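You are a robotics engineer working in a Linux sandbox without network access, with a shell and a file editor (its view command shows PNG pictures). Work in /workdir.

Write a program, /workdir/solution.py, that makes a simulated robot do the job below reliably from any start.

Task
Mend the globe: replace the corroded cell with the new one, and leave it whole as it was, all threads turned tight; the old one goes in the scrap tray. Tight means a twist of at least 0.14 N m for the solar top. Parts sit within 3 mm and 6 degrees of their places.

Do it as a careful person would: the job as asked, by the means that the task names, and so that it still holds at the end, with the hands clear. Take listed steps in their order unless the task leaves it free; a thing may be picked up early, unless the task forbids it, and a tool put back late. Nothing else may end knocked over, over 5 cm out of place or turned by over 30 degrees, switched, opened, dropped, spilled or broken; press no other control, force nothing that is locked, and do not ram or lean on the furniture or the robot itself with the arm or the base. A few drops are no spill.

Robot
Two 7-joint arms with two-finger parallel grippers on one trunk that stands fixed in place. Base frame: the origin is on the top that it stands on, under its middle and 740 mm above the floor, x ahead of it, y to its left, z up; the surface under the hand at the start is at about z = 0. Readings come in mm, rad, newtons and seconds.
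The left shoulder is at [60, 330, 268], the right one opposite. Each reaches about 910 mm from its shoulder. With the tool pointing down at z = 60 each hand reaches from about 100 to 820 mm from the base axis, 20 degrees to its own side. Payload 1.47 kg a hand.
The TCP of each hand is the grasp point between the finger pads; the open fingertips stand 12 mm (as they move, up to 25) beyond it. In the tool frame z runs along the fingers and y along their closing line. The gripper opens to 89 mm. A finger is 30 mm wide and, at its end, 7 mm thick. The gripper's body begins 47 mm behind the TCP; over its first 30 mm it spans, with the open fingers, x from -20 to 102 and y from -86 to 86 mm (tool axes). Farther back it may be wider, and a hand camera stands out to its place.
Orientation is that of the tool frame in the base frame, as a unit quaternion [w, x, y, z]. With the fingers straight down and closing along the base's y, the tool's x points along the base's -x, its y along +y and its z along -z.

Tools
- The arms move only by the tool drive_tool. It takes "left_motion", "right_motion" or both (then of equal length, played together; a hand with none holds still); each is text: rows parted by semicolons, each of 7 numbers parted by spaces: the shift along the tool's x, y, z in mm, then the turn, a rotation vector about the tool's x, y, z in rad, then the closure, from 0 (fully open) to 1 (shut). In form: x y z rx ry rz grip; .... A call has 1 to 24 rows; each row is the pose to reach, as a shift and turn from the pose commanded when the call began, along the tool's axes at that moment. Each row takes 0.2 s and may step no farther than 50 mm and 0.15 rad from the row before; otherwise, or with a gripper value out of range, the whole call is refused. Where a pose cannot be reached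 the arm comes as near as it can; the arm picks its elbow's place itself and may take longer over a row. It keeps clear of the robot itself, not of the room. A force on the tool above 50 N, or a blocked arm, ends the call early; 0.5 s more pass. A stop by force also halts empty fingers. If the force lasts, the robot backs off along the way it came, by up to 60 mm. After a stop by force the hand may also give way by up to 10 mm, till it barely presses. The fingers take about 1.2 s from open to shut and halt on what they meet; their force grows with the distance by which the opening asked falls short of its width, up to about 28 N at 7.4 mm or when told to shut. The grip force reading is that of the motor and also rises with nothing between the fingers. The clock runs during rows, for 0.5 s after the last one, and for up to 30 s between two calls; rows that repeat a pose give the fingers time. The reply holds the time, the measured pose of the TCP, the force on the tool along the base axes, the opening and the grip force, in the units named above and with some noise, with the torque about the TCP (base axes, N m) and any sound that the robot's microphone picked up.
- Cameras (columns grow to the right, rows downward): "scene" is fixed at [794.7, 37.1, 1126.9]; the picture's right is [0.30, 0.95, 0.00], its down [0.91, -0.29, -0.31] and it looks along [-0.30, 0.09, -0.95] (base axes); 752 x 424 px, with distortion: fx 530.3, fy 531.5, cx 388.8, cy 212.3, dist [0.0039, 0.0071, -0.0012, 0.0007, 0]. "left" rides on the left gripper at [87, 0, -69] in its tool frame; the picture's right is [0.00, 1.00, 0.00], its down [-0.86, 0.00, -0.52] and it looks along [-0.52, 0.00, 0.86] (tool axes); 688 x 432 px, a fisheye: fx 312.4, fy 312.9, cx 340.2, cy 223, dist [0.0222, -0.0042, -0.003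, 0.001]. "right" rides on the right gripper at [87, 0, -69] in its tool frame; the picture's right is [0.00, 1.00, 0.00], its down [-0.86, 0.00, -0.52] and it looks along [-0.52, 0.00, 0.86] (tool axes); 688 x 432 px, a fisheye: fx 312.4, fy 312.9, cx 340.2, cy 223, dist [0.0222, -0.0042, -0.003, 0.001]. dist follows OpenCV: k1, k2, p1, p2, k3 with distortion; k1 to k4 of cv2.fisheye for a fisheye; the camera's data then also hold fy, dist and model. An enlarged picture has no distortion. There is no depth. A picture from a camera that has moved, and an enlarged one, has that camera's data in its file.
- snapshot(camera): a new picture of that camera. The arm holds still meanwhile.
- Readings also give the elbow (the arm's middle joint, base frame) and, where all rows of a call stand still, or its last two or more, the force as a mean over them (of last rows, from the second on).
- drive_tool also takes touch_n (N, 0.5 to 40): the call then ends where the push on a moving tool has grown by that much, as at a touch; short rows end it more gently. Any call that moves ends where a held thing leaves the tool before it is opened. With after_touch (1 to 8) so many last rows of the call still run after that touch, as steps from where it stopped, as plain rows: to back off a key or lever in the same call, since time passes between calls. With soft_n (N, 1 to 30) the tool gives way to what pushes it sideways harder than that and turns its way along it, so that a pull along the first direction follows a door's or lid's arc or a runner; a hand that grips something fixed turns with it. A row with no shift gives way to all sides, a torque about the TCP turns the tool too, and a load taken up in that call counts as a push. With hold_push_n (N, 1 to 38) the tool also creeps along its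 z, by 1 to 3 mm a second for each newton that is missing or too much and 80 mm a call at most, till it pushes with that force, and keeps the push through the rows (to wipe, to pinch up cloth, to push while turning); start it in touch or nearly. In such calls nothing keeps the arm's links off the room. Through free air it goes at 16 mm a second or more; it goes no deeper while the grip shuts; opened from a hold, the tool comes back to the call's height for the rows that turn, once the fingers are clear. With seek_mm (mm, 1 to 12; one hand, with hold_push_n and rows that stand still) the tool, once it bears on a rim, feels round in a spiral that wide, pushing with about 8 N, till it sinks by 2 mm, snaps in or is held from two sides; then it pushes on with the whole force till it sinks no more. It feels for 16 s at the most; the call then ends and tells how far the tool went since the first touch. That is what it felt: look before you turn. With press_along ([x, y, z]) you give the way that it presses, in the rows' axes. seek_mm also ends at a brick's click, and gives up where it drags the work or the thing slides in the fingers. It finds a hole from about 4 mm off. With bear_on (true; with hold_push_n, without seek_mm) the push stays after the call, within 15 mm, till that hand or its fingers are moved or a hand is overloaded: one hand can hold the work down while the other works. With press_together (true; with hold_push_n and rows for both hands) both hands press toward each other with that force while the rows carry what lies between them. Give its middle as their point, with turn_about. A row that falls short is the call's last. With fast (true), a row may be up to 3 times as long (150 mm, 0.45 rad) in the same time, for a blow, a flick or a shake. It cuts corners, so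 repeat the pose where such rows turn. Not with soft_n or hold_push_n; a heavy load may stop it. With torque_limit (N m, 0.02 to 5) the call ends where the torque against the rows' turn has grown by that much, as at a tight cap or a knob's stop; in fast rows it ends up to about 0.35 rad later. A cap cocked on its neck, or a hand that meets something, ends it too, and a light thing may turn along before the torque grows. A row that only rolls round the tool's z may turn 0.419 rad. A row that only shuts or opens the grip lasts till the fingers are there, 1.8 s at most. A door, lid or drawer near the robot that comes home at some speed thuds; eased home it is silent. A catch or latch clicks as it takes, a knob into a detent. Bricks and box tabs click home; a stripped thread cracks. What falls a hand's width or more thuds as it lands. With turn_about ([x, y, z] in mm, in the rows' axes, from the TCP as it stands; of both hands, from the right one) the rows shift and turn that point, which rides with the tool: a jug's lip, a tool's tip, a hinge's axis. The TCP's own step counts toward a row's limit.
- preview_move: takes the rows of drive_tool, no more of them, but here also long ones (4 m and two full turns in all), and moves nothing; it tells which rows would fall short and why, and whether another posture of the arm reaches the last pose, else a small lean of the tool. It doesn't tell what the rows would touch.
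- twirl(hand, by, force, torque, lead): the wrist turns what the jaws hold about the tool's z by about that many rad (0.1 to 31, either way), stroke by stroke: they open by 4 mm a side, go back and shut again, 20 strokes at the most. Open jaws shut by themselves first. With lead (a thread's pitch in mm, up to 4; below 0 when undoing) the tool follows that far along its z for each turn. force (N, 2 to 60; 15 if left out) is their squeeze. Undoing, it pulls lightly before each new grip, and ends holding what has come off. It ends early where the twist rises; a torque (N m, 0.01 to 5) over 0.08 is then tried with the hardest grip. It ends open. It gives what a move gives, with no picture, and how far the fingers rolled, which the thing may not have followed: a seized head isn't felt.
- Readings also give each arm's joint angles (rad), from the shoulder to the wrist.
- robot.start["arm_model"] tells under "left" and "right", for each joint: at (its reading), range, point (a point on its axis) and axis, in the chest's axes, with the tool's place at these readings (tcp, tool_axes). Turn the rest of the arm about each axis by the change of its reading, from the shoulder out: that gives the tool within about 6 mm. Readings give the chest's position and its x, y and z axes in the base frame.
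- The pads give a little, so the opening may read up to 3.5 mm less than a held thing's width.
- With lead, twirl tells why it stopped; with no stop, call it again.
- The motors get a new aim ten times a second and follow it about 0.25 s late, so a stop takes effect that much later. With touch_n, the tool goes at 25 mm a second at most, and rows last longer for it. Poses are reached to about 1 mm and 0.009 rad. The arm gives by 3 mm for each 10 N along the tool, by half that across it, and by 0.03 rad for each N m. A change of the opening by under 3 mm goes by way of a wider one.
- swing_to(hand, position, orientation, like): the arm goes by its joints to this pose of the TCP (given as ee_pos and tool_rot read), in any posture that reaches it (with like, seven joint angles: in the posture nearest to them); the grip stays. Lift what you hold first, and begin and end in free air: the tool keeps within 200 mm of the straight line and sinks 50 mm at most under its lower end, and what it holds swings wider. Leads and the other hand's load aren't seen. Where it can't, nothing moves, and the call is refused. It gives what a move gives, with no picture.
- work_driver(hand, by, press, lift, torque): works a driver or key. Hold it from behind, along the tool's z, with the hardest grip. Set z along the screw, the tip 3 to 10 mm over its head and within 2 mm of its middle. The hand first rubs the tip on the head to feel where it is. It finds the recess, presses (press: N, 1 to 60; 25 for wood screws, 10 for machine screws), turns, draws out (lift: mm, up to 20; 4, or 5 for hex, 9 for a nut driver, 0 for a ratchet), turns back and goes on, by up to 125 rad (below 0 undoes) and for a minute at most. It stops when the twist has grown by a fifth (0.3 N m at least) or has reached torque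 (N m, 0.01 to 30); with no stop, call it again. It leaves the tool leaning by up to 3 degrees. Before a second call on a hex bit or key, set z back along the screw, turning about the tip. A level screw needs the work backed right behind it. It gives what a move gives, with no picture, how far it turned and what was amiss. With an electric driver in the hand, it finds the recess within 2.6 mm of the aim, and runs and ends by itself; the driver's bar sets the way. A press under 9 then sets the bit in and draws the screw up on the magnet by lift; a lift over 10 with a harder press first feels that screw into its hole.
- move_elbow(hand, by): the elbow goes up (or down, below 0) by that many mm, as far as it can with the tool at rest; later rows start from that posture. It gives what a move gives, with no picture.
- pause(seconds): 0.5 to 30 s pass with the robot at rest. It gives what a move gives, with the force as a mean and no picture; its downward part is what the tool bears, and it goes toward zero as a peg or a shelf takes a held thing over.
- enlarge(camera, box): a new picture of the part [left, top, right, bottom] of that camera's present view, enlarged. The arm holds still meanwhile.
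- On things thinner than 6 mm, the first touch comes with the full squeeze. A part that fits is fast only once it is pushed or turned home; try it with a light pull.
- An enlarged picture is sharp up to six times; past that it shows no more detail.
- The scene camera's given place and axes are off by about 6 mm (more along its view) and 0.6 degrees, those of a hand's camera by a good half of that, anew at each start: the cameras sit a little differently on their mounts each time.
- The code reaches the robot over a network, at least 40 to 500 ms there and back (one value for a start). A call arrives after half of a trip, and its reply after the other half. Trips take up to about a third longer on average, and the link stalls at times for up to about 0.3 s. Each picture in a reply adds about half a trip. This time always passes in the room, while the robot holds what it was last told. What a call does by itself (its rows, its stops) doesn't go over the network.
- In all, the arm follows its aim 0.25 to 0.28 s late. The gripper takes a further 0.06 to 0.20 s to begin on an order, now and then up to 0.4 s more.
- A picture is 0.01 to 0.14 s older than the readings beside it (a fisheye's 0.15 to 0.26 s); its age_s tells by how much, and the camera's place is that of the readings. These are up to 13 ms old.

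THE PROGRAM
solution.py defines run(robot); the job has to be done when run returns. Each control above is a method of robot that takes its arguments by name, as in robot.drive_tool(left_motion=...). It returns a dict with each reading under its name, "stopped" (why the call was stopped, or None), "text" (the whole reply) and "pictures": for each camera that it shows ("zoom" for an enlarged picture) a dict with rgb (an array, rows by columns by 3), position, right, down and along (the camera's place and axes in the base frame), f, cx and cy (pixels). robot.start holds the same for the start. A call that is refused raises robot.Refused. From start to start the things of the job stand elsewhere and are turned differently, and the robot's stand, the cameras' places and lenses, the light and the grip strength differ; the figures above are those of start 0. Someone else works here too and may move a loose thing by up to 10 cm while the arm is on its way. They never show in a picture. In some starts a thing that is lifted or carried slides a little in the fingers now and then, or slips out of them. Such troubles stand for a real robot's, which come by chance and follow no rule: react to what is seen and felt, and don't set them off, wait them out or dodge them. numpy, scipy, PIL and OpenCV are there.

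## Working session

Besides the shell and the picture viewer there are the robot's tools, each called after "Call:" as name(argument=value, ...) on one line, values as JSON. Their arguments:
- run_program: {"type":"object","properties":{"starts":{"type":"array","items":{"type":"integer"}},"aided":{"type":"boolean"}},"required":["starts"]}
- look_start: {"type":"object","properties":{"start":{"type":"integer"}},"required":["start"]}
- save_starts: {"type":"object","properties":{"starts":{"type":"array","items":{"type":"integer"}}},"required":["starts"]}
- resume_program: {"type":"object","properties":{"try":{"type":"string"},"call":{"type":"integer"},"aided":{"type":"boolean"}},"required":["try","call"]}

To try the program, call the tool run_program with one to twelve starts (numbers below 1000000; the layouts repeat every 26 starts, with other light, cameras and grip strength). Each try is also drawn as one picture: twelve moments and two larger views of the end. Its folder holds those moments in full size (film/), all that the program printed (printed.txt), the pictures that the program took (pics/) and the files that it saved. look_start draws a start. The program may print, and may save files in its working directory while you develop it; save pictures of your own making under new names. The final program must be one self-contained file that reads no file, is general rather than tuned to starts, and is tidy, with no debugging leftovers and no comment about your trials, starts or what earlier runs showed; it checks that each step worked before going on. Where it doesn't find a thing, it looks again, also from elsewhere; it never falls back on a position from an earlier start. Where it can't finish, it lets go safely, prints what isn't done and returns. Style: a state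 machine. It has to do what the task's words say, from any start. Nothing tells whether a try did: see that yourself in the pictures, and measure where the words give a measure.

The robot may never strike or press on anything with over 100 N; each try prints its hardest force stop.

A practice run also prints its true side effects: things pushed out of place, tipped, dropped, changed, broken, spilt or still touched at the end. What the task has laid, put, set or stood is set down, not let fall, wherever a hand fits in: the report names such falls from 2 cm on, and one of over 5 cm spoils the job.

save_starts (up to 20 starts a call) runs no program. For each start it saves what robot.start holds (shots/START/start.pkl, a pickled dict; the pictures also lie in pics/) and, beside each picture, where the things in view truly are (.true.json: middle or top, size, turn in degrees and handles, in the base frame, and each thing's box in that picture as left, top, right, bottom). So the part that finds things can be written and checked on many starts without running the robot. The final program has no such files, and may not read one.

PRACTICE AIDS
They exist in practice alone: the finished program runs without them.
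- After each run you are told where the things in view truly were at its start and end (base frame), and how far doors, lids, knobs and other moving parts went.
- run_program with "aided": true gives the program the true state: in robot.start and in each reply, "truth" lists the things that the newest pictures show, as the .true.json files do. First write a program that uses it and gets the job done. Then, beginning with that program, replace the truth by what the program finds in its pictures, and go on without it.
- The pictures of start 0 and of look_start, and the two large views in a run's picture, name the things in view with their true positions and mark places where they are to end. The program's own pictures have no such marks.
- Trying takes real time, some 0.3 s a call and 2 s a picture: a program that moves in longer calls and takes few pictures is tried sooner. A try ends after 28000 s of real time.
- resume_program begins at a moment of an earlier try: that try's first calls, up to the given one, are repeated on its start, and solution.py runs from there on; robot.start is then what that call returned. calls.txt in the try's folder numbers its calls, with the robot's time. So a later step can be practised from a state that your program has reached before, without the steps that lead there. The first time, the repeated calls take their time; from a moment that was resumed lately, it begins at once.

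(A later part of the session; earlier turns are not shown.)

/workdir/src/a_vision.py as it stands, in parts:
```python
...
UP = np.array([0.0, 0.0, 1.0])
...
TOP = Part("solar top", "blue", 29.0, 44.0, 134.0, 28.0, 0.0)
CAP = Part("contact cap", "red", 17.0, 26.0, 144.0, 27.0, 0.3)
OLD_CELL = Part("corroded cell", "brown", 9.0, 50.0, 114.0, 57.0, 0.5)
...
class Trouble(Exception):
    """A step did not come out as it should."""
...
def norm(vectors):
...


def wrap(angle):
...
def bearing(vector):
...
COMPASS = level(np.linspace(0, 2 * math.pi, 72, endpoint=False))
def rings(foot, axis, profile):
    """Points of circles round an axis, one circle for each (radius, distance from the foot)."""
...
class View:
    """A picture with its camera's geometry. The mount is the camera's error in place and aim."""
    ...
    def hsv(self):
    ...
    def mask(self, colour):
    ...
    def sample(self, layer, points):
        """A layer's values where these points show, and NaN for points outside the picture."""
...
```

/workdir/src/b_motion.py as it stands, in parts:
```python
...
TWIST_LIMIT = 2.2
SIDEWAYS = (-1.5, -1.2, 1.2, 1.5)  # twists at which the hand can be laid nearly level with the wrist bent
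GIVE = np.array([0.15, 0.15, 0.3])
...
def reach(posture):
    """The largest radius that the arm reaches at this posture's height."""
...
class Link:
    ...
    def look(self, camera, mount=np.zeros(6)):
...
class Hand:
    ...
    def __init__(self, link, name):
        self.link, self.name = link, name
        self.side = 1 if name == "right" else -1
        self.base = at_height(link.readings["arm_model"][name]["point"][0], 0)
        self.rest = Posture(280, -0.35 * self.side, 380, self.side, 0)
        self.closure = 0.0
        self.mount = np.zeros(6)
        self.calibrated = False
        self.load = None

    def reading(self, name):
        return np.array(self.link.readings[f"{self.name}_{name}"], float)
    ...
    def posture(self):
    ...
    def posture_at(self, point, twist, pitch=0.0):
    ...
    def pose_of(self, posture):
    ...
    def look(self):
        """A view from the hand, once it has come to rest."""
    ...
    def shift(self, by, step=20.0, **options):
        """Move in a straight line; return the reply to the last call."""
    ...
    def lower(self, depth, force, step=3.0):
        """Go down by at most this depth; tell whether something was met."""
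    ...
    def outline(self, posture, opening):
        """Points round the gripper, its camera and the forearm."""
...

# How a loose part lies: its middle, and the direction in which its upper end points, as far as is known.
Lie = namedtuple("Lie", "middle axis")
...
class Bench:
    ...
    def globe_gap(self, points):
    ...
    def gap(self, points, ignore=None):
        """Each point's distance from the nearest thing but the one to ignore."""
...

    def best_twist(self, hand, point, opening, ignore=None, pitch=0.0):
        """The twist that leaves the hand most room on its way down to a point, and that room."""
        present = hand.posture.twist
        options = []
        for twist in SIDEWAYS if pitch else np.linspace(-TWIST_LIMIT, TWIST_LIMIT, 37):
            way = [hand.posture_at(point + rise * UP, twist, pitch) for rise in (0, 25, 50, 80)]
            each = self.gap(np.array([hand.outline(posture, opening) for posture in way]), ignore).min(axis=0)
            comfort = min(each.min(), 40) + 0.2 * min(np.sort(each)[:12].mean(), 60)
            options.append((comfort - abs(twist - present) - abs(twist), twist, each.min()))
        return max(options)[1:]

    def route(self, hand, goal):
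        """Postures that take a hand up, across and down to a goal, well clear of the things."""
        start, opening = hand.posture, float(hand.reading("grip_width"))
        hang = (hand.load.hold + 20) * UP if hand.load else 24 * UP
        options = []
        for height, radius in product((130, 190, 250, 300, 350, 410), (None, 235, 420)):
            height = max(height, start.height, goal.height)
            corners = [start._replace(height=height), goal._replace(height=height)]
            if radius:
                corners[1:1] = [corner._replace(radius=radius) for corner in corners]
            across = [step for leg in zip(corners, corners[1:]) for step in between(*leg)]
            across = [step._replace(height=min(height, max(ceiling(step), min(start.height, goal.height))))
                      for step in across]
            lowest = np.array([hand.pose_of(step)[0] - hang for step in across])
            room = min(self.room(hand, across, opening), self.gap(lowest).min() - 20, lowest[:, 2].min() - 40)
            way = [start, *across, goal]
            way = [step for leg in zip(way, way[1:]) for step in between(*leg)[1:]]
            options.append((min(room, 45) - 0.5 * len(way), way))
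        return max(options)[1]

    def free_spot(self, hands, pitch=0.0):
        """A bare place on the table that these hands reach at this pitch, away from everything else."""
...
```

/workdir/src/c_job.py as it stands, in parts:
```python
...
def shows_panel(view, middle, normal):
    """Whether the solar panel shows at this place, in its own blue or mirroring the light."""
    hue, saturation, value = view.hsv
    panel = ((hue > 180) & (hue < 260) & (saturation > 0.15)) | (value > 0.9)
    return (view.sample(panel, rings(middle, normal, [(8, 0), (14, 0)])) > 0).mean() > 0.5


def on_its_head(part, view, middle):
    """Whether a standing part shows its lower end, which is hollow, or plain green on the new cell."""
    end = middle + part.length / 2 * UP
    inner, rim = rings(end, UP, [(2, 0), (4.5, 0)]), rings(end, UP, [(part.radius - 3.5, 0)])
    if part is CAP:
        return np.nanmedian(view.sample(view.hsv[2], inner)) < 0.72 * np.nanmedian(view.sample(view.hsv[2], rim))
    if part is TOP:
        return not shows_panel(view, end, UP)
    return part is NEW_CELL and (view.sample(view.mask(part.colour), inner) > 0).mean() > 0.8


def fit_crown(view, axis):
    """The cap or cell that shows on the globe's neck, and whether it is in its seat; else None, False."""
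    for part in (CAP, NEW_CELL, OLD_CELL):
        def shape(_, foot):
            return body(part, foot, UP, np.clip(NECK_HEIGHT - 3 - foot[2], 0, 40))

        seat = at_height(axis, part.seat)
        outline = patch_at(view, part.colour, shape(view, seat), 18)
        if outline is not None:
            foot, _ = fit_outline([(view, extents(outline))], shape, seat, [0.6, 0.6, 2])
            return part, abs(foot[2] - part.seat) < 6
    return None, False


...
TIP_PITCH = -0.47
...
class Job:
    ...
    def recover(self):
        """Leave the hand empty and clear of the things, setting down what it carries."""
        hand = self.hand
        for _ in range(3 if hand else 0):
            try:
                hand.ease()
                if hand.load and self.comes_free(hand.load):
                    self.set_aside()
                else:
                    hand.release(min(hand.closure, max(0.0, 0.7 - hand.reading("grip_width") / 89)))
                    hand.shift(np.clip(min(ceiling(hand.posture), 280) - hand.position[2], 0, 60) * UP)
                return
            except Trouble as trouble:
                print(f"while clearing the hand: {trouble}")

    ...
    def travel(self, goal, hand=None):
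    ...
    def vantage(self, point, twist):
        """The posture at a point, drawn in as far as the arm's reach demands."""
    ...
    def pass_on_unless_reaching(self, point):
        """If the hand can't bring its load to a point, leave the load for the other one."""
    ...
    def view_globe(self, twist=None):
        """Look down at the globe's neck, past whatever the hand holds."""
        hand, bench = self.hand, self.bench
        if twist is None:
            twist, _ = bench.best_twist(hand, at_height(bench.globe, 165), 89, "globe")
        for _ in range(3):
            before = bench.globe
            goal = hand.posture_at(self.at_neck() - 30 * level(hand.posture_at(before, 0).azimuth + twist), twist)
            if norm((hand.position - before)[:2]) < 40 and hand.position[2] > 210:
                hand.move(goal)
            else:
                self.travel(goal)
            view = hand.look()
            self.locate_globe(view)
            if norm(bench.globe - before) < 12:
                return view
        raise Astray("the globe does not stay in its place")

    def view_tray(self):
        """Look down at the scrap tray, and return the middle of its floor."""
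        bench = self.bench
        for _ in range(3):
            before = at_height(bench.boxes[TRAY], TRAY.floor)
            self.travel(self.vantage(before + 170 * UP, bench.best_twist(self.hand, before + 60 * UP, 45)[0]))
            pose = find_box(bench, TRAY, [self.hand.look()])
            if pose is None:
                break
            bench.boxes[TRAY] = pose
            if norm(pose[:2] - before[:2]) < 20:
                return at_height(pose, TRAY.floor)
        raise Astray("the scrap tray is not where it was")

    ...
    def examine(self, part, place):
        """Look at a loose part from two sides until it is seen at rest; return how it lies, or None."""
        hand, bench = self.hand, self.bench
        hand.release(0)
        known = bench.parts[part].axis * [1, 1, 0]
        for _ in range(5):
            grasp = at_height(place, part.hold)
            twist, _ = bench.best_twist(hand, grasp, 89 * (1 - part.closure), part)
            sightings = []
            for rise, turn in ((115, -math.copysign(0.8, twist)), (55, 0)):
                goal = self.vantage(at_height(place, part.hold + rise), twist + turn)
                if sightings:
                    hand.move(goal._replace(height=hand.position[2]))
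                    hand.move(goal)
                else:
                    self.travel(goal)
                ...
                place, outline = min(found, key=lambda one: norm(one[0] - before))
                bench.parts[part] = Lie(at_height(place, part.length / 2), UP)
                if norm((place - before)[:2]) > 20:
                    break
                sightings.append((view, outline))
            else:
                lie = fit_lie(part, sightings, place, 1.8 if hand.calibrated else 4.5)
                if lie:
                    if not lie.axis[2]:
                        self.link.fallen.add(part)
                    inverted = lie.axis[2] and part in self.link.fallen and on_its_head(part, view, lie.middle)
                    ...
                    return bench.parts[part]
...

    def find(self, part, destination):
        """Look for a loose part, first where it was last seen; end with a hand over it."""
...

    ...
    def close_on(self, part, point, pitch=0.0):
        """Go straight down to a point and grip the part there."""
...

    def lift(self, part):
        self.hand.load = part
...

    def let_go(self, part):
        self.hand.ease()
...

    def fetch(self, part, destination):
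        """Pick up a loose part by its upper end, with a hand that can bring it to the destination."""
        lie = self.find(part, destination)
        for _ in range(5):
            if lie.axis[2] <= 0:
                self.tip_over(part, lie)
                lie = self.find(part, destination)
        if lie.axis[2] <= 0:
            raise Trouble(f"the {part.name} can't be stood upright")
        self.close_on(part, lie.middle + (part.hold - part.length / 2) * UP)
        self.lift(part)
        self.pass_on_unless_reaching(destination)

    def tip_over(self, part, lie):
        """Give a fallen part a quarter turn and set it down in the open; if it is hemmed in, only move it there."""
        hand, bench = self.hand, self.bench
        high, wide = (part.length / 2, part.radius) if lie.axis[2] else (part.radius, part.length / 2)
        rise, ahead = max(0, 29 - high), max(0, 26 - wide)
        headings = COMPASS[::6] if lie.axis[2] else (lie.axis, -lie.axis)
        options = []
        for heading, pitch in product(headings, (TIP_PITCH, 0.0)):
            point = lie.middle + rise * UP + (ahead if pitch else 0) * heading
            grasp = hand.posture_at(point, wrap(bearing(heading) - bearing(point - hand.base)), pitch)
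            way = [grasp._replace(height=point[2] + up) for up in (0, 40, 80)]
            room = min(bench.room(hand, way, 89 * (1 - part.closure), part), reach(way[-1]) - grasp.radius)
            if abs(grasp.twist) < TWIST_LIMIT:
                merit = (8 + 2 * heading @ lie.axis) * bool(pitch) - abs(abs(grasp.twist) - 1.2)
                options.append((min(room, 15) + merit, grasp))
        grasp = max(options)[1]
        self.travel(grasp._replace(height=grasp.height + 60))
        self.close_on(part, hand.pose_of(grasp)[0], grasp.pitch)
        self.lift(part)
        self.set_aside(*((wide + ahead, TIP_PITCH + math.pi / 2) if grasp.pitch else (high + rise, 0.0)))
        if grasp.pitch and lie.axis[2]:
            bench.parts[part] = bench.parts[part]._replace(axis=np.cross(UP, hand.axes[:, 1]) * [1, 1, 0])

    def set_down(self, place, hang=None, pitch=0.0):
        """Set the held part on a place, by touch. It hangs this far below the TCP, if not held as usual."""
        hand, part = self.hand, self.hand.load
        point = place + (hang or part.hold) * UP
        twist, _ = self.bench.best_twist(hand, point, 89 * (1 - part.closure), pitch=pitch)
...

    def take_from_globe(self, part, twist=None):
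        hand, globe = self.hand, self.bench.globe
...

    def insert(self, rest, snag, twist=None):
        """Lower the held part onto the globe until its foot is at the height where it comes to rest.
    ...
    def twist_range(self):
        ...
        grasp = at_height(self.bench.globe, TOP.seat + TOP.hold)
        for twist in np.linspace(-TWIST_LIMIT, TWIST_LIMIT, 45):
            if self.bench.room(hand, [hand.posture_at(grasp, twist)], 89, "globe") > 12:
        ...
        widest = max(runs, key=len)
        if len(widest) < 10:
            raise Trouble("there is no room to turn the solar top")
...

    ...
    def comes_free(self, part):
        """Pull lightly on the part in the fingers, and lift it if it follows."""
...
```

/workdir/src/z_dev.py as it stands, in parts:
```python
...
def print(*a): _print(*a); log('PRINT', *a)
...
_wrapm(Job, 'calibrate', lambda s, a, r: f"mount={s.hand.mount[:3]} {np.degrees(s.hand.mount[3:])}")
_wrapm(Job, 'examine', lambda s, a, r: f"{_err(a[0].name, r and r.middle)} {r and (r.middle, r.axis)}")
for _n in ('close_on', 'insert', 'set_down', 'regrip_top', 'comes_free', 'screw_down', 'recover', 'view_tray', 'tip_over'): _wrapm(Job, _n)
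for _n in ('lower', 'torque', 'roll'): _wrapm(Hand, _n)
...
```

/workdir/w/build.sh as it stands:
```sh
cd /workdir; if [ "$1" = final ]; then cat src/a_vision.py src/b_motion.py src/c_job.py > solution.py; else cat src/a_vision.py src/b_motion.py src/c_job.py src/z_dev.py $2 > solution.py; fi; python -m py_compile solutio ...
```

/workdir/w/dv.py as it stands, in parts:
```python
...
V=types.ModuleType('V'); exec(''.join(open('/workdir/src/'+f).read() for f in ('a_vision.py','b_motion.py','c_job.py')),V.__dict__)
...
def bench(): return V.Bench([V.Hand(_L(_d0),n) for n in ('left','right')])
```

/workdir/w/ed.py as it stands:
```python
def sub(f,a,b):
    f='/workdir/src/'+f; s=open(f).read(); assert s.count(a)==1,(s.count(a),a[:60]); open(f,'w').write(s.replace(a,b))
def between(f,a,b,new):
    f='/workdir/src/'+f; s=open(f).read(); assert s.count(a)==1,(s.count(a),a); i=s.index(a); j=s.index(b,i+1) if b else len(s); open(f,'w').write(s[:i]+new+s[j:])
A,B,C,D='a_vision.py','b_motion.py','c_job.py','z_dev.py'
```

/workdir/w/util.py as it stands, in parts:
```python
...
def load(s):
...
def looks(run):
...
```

Call:
resume_program(try="018_start10", call=207, aided=true)

```text
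start 10: the program ran to its end; ended at 460 s after 5 calls; force stops 0; side effects: globe cell is still touched; picture: runs/020_start10/film.png
truly, at the start (base frame, mm): globe lantern middle [336.0, 95.0, 72.0], turned 98.0 degrees; new cell middle [464.0, 37.0, 25.0], turned 0.0 degrees; solar top middle [336.0, 95.0, 156.0], turned 98.0 degrees; scrap tray top [246.0, -89.0, 4.0], turned 48.0 degrees; cell board middle [506.0, 239.0, 12.0], turned 32.0 degrees; globe lantern leaflet middle [462.0, 494.0, 133.0], turned 52.0 degrees
truly, at the end (base frame, mm): globe lantern middle [336.0, 95.0, 72.0], turned 98.0 degrees; new cell middle [569.0, -96.0, 9.0], turned 19.0 degrees; contact cap middle [360.0, -239.0, 13.0], turned 57.0 degrees; solar top middle [470.0, -121.0, 22.0], turned 95.0 degrees; corroded cell middle [336.0, 95.0, 139.0], turned 98.0 degrees; scrap tray top [246.0, -89.0, 4.0], turned 48.0 degrees; scrap tray middle [246.0, -89.0, 14.0], turned 48.0 degrees; globe lantern leaflet middle [462.0, 494.0, 133.0], turned 52.0 degrees; cell board middle [506.0, 239.0, 12.0], turned 32.0 degrees
[568.9, -96.0, 28.4] 44.7 0.1 [0.7, 0.0, 0.5] [([568.0, -96.0, 9.0], 20.0, 90)]
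[569.0, -95.9, 29.6] 17.5 26.6 [0.3, -0.6, 1.4] [([569.0, -96.0, 9.0], 19.0, 90)]
[569.0, -95.9, 29.6] 17.5 27.0 [0.3, -0.1, 2.2] [([569.0, -96.0, 9.0], 19.0, 90)]
```

```bash
cd /workdir && cat > /tmp/v2.py <<'EOF'
import sys; sys.path.insert(0,'w')
from dv import *
ims=[]
for run in sorted(glob.glob('runs/01[4568]*')):
    L=looks(run); n=0
    for l in L:
        t=l['T'].get('solar top')
        if t and l['cam']!='scene' and ('examine' in l['who'] or 'inspect' in l['who']) and not l['load'] and t['tilt'] in (0,1,178,179,180):
            v=V.View(l['pic'],l['mount']); c=np.array(t['centre'])+22*V.UP
            if np.linalg.norm((c-l['now'][l['cam']+'_ee_pos'])[:2])>35 or np.linalg.norm(c-v.origin)>170: continue
            p=V.rings(c,V.UP,[(8,0),(14,0)]); h,s,val=[np.nanmedian(v.sample(x,p)) for x in v.hsv]; r=np.nanmedian(v.sample(v.hsv[2],V.rings(c,V.UP,[(27.5,0)])))
            n+=1
            if n<4 or t['tilt']>90: print(run[5:],t['tilt'],round(c[2]),f'h{h:.0f} s{s:.2f} v{val:.2f} rim{r:.2f}',V.shows_panel(v,c,V.UP))
EOF
python /tmp/v2.py 2>&1 | awk '{printf "%s | ", $0; if (NR%3==0) print ""}'
```

```text
014_start17 0 178 h230 s0.59 v0.48 rim0.41 True | 014_start17 0 178 h231 s0.55 v0.66 rim0.44 True | 014_start17 0 44 h228 s0.74 v0.38 rim0.18 True | 
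015_start0 0 178 h231 s0.59 v0.62 rim0.27 True | 015_start0 0 178 h233 s0.45 v0.64 rim0.30 True | 015_start0 0 44 h230 s0.67 v0.40 rim0.18 True | 
015_start16 0 178 h230 s0.66 v0.55 rim0.45 True | 015_start16 0 178 h230 s0.66 v0.55 rim0.45 True | 015_start16 0 178 h233 s0.43 v0.58 rim0.29 True | 
015_start17 0 178 h230 s0.64 v0.55 rim0.46 True | 015_start17 0 178 h232 s0.48 v0.62 rim0.29 True | 015_start24 0 178 h231 s0.58 v0.64 rim0.24 True | 
015_start24 0 178 h231 s0.63 v0.65 rim0.31 True | 015_start24 0 44 h230 s0.67 v0.55 rim0.26 True | 016_start17 0 178 h231 s0.57 v0.61 rim0.54 True | 
016_start17 0 178 h231 s0.55 v0.55 rim0.40 True | 016_start17 0 44 h229 s0.71 v0.41 rim0.23 True | 016_start40 0 178 h232 s0.51 v0.47 rim0.53 True | 
016_start40 0 178 h231 s0.56 v0.71 rim0.45 True | 016_start47 0 178 h230 s0.58 v0.46 rim0.19 True | 016_start47 0 178 h232 s0.55 v0.52 rim0.49 True | 
016_start47 0 44 h230 s0.62 v0.43 rim0.28 True | 016_start49 0 178 h230 s0.67 v0.52 rim0.31 True | 016_start49 0 178 h231 s0.62 v0.46 rim0.29 True | 
016_start49 0 44 h230 s0.66 v0.46 rim0.25 True | 016_start6 0 178 h215 s0.37 v0.71 rim0.49 True | 016_start6 0 178 h228 s0.54 v0.65 rim0.48 True | 
016_start8 0 178 h230 s0.61 v0.51 rim0.36 True | 016_start8 0 178 h231 s0.53 v0.53 rim0.39 True | 016_start8 0 44 h225 s0.47 v0.67 rim0.46 True | 
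018_start10 0 178 h231 s0.58 v0.61 rim0.57 True | 018_start10 0 178 h232 s0.60 v0.54 rim0.46 True | 018_start10 0 44 h230 s0.75 v0.37 rim0.28 True | 
018_start35 0 178 h232 s0.56 v0.52 rim0.35 True | 018_start35 0 178 h232 s0.54 v0.68 rim0.31 True | 018_start35 0 44 h228 s0.73 v0.42 rim0.22 True | 
018_start35 180 44 h205 s0.25 v0.09 rim0.16 True | 
```

```bash
cd /workdir && cat > /tmp/e1.py <<'EOF'
import sys; sys.path.insert(0,'w')
from ed import *
sub(C,'(saturation > 0.15)) | (value > 0.9)','(saturation > 0.15) & (value > 0.22)) | (value > 0.9)')
between(C,'def on_its_head(','def fit_crown(','''def shows_underside(part, view, lie):
    """Whether the end to which a part's axis points is its lower one: hollow, or plain green on the new cell."""
    end = lie.middle + part.length / 2 * lie.axis
    inner, rim = rings(end, lie.axis, [(2, 0), (4.5, 0)]), rings(end, lie.axis, [(part.radius - 4, 0)])
    if part is CAP:
        return np.nanmedian(view.sample(view.hsv[2], inner)) < 0.72 * np.nanmedian(view.sample(view.hsv[2], rim))
    if part is TOP:
        return not shows_panel(view, end, lie.axis)
    return (view.sample(view.mask(part.colour), inner) > 0).mean() > 0.8


''')
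sub(B,''', as far as is known.''','.')
sub(C,'''        known = bench.parts[part].axis * [1, 1, 0]
''','')
between(C,'''                if lie:
                    if not lie.axis[2]:''','    def find(','''                if lie:
                    bench.parts[part] = lie if part is OLD_CELL else self.tell_ends(part, lie, view)
                    return bench.parts[part]
        return None

    def tell_ends(self, part, lie, view):
        """The lie of a part with its axis made to point to its upper end; one that has not fallen is upright."""
        hand = self.hand
        if not lie.axis[2]:
            self.link.fallen.add(part)
            options = []
            for axis in (lie.axis, -lie.axis):
                point = lie.middle + (part.length / 2 + 20) * axis + (part.radius + 45) * UP
                goal = self.vantage(point, wrap(bearing(axis) - bearing(point - hand.base)))
                if abs(goal.twist) < TWIST_LIMIT:
                    options.append((min(self.bench.room(hand, [goal], 89, part), 20) - abs(goal.twist), goal, axis))
            _, goal, axis = max(options)
            self.travel(goal)
            lie, view = lie._replace(axis=axis), hand.look()
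        return lie._replace(axis=-lie.axis) if part in self.link.fallen and shows_underside(part, view, lie) else lie

''')
between(C,'    def lift(','    def let_go(','''    def lift(self, part, hang=None):
        """Lift the part in the fingers. It hangs this far below the TCP, if it is not held in the usual way."""
        self.hand.load, self.hand.hang = part, hang or part.hold
        self.crown = None if self.crown is part else self.crown
        self.bench.parts.pop(part, None)
        self.hand.shift(55 * UP, 8)

''')
between(C,'    def fetch(','    def take_from_globe(','''    def fetch(self, part, destination):
        """Pick up a loose part by its upper end, with a hand that can bring it to the destination."""
        for _ in range(4):
            lie = self.find(part, destination)
            if lie.axis[2] > 0:
                self.close_on(part, lie.middle + (part.hold - part.length / 2) * UP)
                self.lift(part)
            elif part is OLD_CELL:
                self.pick_up_fallen(part, lie, [0.0])
            else:
                tipped = self.pick_up_fallen(part, lie, [0.0, TIP_PITCH])
                self.set_aside(TIP_PITCH + math.pi / 2 if tipped else 0.0)
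                continue
            return self.pass_on_unless_reaching(destination)
        raise Trouble(f"the {part.name} can't be stood upright")

    def pick_up_fallen(self, part, lie, pitches):
        """Pick up a part that is not upright, and tell whether with the hand tipped back.

        Tipped back from the part's upper end, the hand can give it a quarter turn and still clear the table.
        """
        hand = self.hand
        high, wide = (part.length / 2, part.radius) if lie.axis[2] else (part.radius, part.length / 2)
        rise, ahead = max(0, 31 - high), max(0, 27 - wide)
        options = []
        for heading, pitch in product(COMPASS[::6] if lie.axis[2] else (lie.axis, -lie.axis), pitches):
            point = lie.middle + rise * UP + (ahead * heading if pitch else -2 * UP)
            grasp = hand.posture_at(point, wrap(bearing(heading) - bearing(point - hand.base)), pitch)
            way = [grasp._replace(height=point[2] + up) for up in (0, 40, 80)]
            room = min(self.bench.room(hand, way, 89 * (1 - part.closure), part), reach(way[-1]) - grasp.radius)
            if abs(grasp.twist) < TWIST_LIMIT and (not pitch or heading @ lie.axis > -0.5):
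                options.append((min(room, 15) + 12 * bool(pitch) - abs(abs(grasp.twist) - 1.2), grasp))
        grasp = max(options)[1]
        self.travel(grasp._replace(height=grasp.height + 60))
        self.close_on(part, hand.pose_of(grasp)[0], grasp.pitch)
        self.lift(part, wide + ahead if grasp.pitch else high + rise)
        return bool(grasp.pitch)

    def set_down(self, place, pitch=0.0):
        """Set the held part on a place, by touch."""
        hand, part = self.hand, self.hand.load
        point = place + hand.hang * UP
        twists = TWISTS if hand.hang == part.hold and not pitch else SIDEWAYS
        twist = self.bench.best_twist(hand, point, 89 * (1 - part.closure), pitch=pitch, twists=twists)
        self.travel(hand.posture_at(point + 40 * UP, twist, pitch))
        if not hand.lower(75, 3):
            raise Trouble(f"there is nothing to set the {part.name} on")
        self.let_go(part)
        self.bench.parts[part] = Lie(place + part.length / 2 * UP, UP)

    def set_aside(self, pitch=0.0):
        self.set_down(self.bench.free_spot([self.hand], pitch), pitch)

''')
sub(C,'''            if hand.load and self.comes_free(hand.load):''','''            if hand.load and (self.bench.globe_gap(hand.position) > 45 or self.comes_free(hand.load)):''') if 0 else None
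sub(C,'''                if hand.load and self.comes_free(hand.load):
                    self.set_aside()
''','''                if hand.load and (self.bench.globe_gap(hand.position) > 30 or self.comes_free(hand.load)):
                    self.set_aside()
''')
between(B,'    def best_twist(','    def route(','''    def best_twist(self, hand, point, opening, ignore=None, pitch=0.0, twists=TWISTS):
        """The twist that leaves the hand most room on its way down to a point."""
        present = hand.posture.twist
        options = []
        for twist in twists:
            way = [hand.posture_at(point + rise * UP, twist, pitch) for rise in (0, 25, 50, 80)]
            each = self.gap(np.array([hand.outline(posture, opening) for posture in way]), ignore).min(axis=0)
            comfort = min(each.min(), 40) + 0.2 * min(np.sort(each)[:12].mean(), 60)
            options.append((comfort - abs(twist - present) - abs(twist), twist))
        return max(options)[1]

''')
sub(B,'SIDEWAYS = ','TWISTS = np.linspace(-TWIST_LIMIT, TWIST_LIMIT, 37)\nSIDEWAYS = ')
sub(B,'        self.load = None\n\n    def reading','        self.load, self.hang = None, 0.0\n\n    def reading')
sub(B,'(hand.load.hold + 20) * UP','(hand.hang + 20) * UP')
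sub(C,'twist, _ = bench.best_twist(hand, at_height','twist = bench.best_twist(hand, at_height')
sub(C,'twist, _ = bench.best_twist(hand, grasp','twist = bench.best_twist(hand, grasp')
sub(C,'before + 60 * UP, 45)[0]))','before + 60 * UP, 45)))')
sub(C,'np.linspace(-TWIST_LIMIT, TWIST_LIMIT, 45)','TWISTS')
sub(C,'len(widest) < 10','len(widest) < 12')
sub(D,"'tip_over'","'pick_up_fallen'")
sub(D,'''{r and (r.middle, r.axis)}")''','''{r and (r.middle, r.axis)} tilt={_T.get(a[0].name, {}).get('tilt')}")''')
EOF
python /tmp/e1.py; sh w/build.sh dev
```

```text
1499 solution.py
```

Call:
run_program(starts=[6,40,47,49,27,28,30,31], aided=true)

```text
start 6: the program ran to its end; ended at 701 s after 374 calls; force stops 0; side effects: none; picture: runs/021_start6/film.png
truly, at the start (base frame, mm): globe lantern middle [116.0, -129.0, 72.0], turned -86.0 degrees; new cell middle [12.0, -141.0, 25.0], turned 171.0 degrees; solar top middle [116.0, -129.0, 156.0], turned -86.0 degrees; scrap tray top [224.0, 172.0, 4.0], turned -115.0 degrees; globe lantern leaflet middle [429.0, -352.0, 133.0], turned -71.0 degrees; cell board middle [180.0, -270.0, 12.0], turned -90.0 degrees
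truly, at the end (base frame, mm): globe lantern middle [117.0, -128.0, 72.0], turned -89.0 degrees; solar top middle [117.0, -128.0, 156.0], turned -104.0 degrees; corroded cell middle [224.0, 170.0, 29.0], turned -121.0 degrees; scrap tray top [224.0, 172.0, 4.0], turned -115.0 degrees; globe lantern leaflet middle [429.0, -352.0, 133.0], turned -71.0 degrees; cell board middle [180.0, -270.0, 12.0], turned -90.0 degrees
scrap_old_cell: the corroded cell is left for the other hand
The globe is mended: new cell in, cap clicked home, top tight, old cell in the tray.

start 40: the program ran to its end; ended at 570 s after 368 calls; force stops 0; side effects: none; picture: runs/021_start40/film.png
truly, at the start (base frame, mm): globe lantern middle [155.0, 153.0, 72.0], turned 107.0 degrees; new cell middle [317.0, 116.0, 25.0], turned 49.0 degrees; solar top middle [155.0, 153.0, 156.0], turned 107.0 degrees; scrap tray top [116.0, -87.0, 4.0], turned 50.0 degrees; globe lantern leaflet middle [322.0, 504.0, 133.0], turned 58.0 degrees; cell board middle [407.0, 194.0, 12.0], turned 44.0 degrees
truly, at the end (base frame, mm): globe lantern middle [156.0, 153.0, 72.0], turned 106.0 degrees; solar top middle [156.0, 153.0, 156.0], turned -5.0 degrees; corroded cell middle [112.0, -90.0, 29.0], turned 126.0 degrees; scrap tray top [116.0, -87.0, 4.0], turned 50.0 degrees; globe lantern leaflet middle [322.0, 504.0, 133.0], turned 58.0 degrees; cell board middle [407.0, 194.0, 12.0], turned 44.0 degrees
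scrap_old_cell: the corroded cell is left for the other hand
The globe is mended: new cell in, cap clicked home, top tight, old cell in the tray.

start 47: the program ran to its end; ended at 600 s after 326 calls; force stops 0; side effects: none; picture: runs/021_start47/film.png
truly, at the start (base frame, mm): globe lantern middle [508.0, -191.0, 72.0], turned -36.0 degrees; new cell middle [560.0, -29.0, 25.0], turned -180.0 degrees; solar top middle [508.0, -191.0, 156.0], turned -36.0 degrees; scrap tray top [277.0, -27.0, 4.0], turned -33.0 degrees; scrap tray middle [277.0, -27.0, 14.0], turned -33.0 degrees
truly, at the end (base frame, mm): globe lantern middle [510.0, -190.0, 72.0], turned -37.0 degrees; solar top middle [510.0, -190.0, 156.0], turned -85.0 degrees; corroded cell middle [278.0, -26.0, 29.0], turned -60.0 degrees; scrap tray top [277.0, -27.0, 4.0], turned -33.0 degrees
The globe is mended: new cell in, cap clicked home, top tight, old cell in the tray.

start 49: the program ran to its end; ended at 461 s after 302 calls; force stops 0; side effects: none; picture: runs/021_start49/film.png
truly, at the start (base frame, mm): globe lantern middle [328.0, 92.0, 72.0], turned 26.0 degrees; new cell middle [527.0, 142.0, 25.0], turned 173.0 degrees; solar top middle [328.0, 92.0, 156.0], turned 26.0 degrees; scrap tray top [108.0, -95.0, 4.0], turned 48.0 degrees; globe lantern leaflet middle [339.0, 475.0, 133.0], turned 56.0 degrees; cell board middle [456.0, 215.0, 12.0], turned 54.0 degrees; scrap tray middle [108.0, -95.0, 14.0], turned 48.0 degrees
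truly, at the end (base frame, mm): globe lantern middle [327.0, 93.0, 72.0], turned 26.0 degrees; new cell middle [327.0, 93.0, 139.0], turned 179.0 degrees; solar top middle [327.0, 93.0, 156.0], turned -70.0 degrees; corroded cell middle [105.0, -98.0, 29.0], turned 26.0 degrees; scrap tray top [108.0, -95.0, 4.0], turned 48.0 degrees; globe lantern leaflet middle [339.0, 475.0, 133.0], turned 56.0 degrees
The globe is mended: new cell in, cap clicked home, top tight, old cell in the tray.

start 27: the program ran to its end; ended at 778 s after 458 calls; force stops 0; side effects: none; picture: runs/021_start27/film.png
truly, at the start (base frame, mm): globe lantern middle [256.0, 100.0, 72.0], turned 70.0 degrees; new cell middle [358.0, 215.0, 25.0], turned -3.0 degrees; solar top middle [256.0, 100.0, 156.0], turned 70.0 degrees; scrap tray top [143.0, -63.0, 4.0], turned 60.0 degrees; globe lantern leaflet middle [322.0, 526.0, 133.0], turned 59.0 degrees; cell board middle [471.0, 239.0, 12.0], turned 32.0 degrees
truly, at the end (base frame, mm): globe lantern middle [257.0, 101.0, 72.0], turned 71.0 degrees; solar top middle [257.0, 101.0, 156.0], turned -40.0 degrees; corroded cell middle [143.0, -63.0, 29.0], turned 72.0 degrees; scrap tray top [143.0, -63.0, 4.0], turned 60.0 degrees; globe lantern leaflet middle [322.0, 526.0, 133.0], turned 59.0 degrees; cell board middle [471.0, 239.0, 12.0], turned 32.0 degrees
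scrap_old_cell: the corroded cell is left for the other hand
scrap_old_cell: the corroded cell is left for the other hand
The globe is mended: new cell in, cap clicked home, top tight, old cell in the tray.

start 28: the program ran to its end; ended at 476 s after 315 calls; force stops 0; side effects: none; picture: runs/021_start28/film.png
truly, at the start (base frame, mm): globe lantern middle [454.0, 111.0, 72.0], turned 61.0 degrees; new cell middle [315.0, 222.0, 25.0], turned 38.0 degrees; solar top middle [454.0, 111.0, 156.0], turned 61.0 degrees; scrap tray top [191.0, 26.0, 4.0], turned 37.0 degrees; globe lantern leaflet middle [390.0, 531.0, 133.0], turned 56.0 degrees; scrap tray middle [191.0, 26.0, 14.0], turned 37.0 degrees; cell board middle [533.0, 311.0, 12.0], turned 29.0 degrees
truly, at the end (base frame, mm): globe lantern middle [456.0, 112.0, 72.0], turned 59.0 degrees; solar top middle [456.0, 112.0, 156.0], turned -23.0 degrees; corroded cell middle [192.0, 26.0, 29.0], turned 21.0 degrees; scrap tray top [191.0, 25.0, 4.0], turned 37.0 degrees; globe lantern leaflet middle [390.0, 531.0, 133.0], turned 56.0 degrees; cell board middle [533.0, 311.0, 12.0], turned 29.0 degrees
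The globe is mended: new cell in, cap clicked home, top tight, old cell in the tray.

start 30: the program ran to its end; ended at 620 s after 388 calls; force stops 0; side effects: none; picture: runs/021_start30/film.png
truly, at the start (base frame, mm): globe lantern middle [354.0, 65.0, 72.0], turned 0.0 degrees; new cell middle [441.0, 323.0, 25.0], turned -74.0 degrees; solar top middle [354.0, 65.0, 156.0], turned 0.0 degrees; scrap tray top [148.0, -64.0, 4.0], turned 53.0 degrees; cell board middle [464.0, 214.0, 12.0], turned 35.0 degrees; globe lantern leaflet middle [389.0, 498.0, 133.0], turned 39.0 degrees
truly, at the end (base frame, mm): globe lantern middle [356.0, 66.0, 72.0], turned 2.0 degrees; contact cap middle [356.0, 66.0, 157.0], turned -49.0 degrees; solar top middle [356.0, 66.0, 156.0], turned -56.0 degrees; corroded cell middle [148.0, -63.0, 29.0], turned -1.0 degrees; scrap tray top [148.0, -64.0, 4.0], turned 53.0 degrees; globe lantern leaflet middle [389.0, 498.0, 133.0], turned 39.0 degrees
put_on_top: the solar top does not go into its place
The globe is mended: new cell in, cap clicked home, top tight, old cell in the tray.

start 31: the program ran to its end; ended at 576 s after 330 calls; force stops 0; side effects: none; picture: runs/021_start31/film.png
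truly, at the start (base frame, mm): globe lantern middle [359.0, 51.0, 72.0], turned 21.0 degrees; new cell middle [403.0, 214.0, 25.0], turned 83.0 degrees; solar top middle [359.0, 51.0, 156.0], turned 21.0 degrees; scrap tray top [171.0, -63.0, 4.0], turned 50.0 degrees; globe lantern leaflet middle [384.0, 474.0, 133.0], turned 46.0 degrees
truly, at the end (base frame, mm): globe lantern middle [359.0, 52.0, 72.0], turned 20.0 degrees; new cell middle [359.0, 52.0, 139.0], turned 73.0 degrees; solar top middle [359.0, 52.0, 156.0], turned -4.0 degrees; corroded cell middle [172.0, -64.0, 29.0], turned 36.0 degrees; scrap tray top [171.0, -63.0, 4.0], turned 50.0 degrees; globe lantern leaflet middle [384.0, 474.0, 133.0], turned 46.0 degrees
The globe is mended: new cell in, cap clicked home, top tight, old cell in the tray.
```

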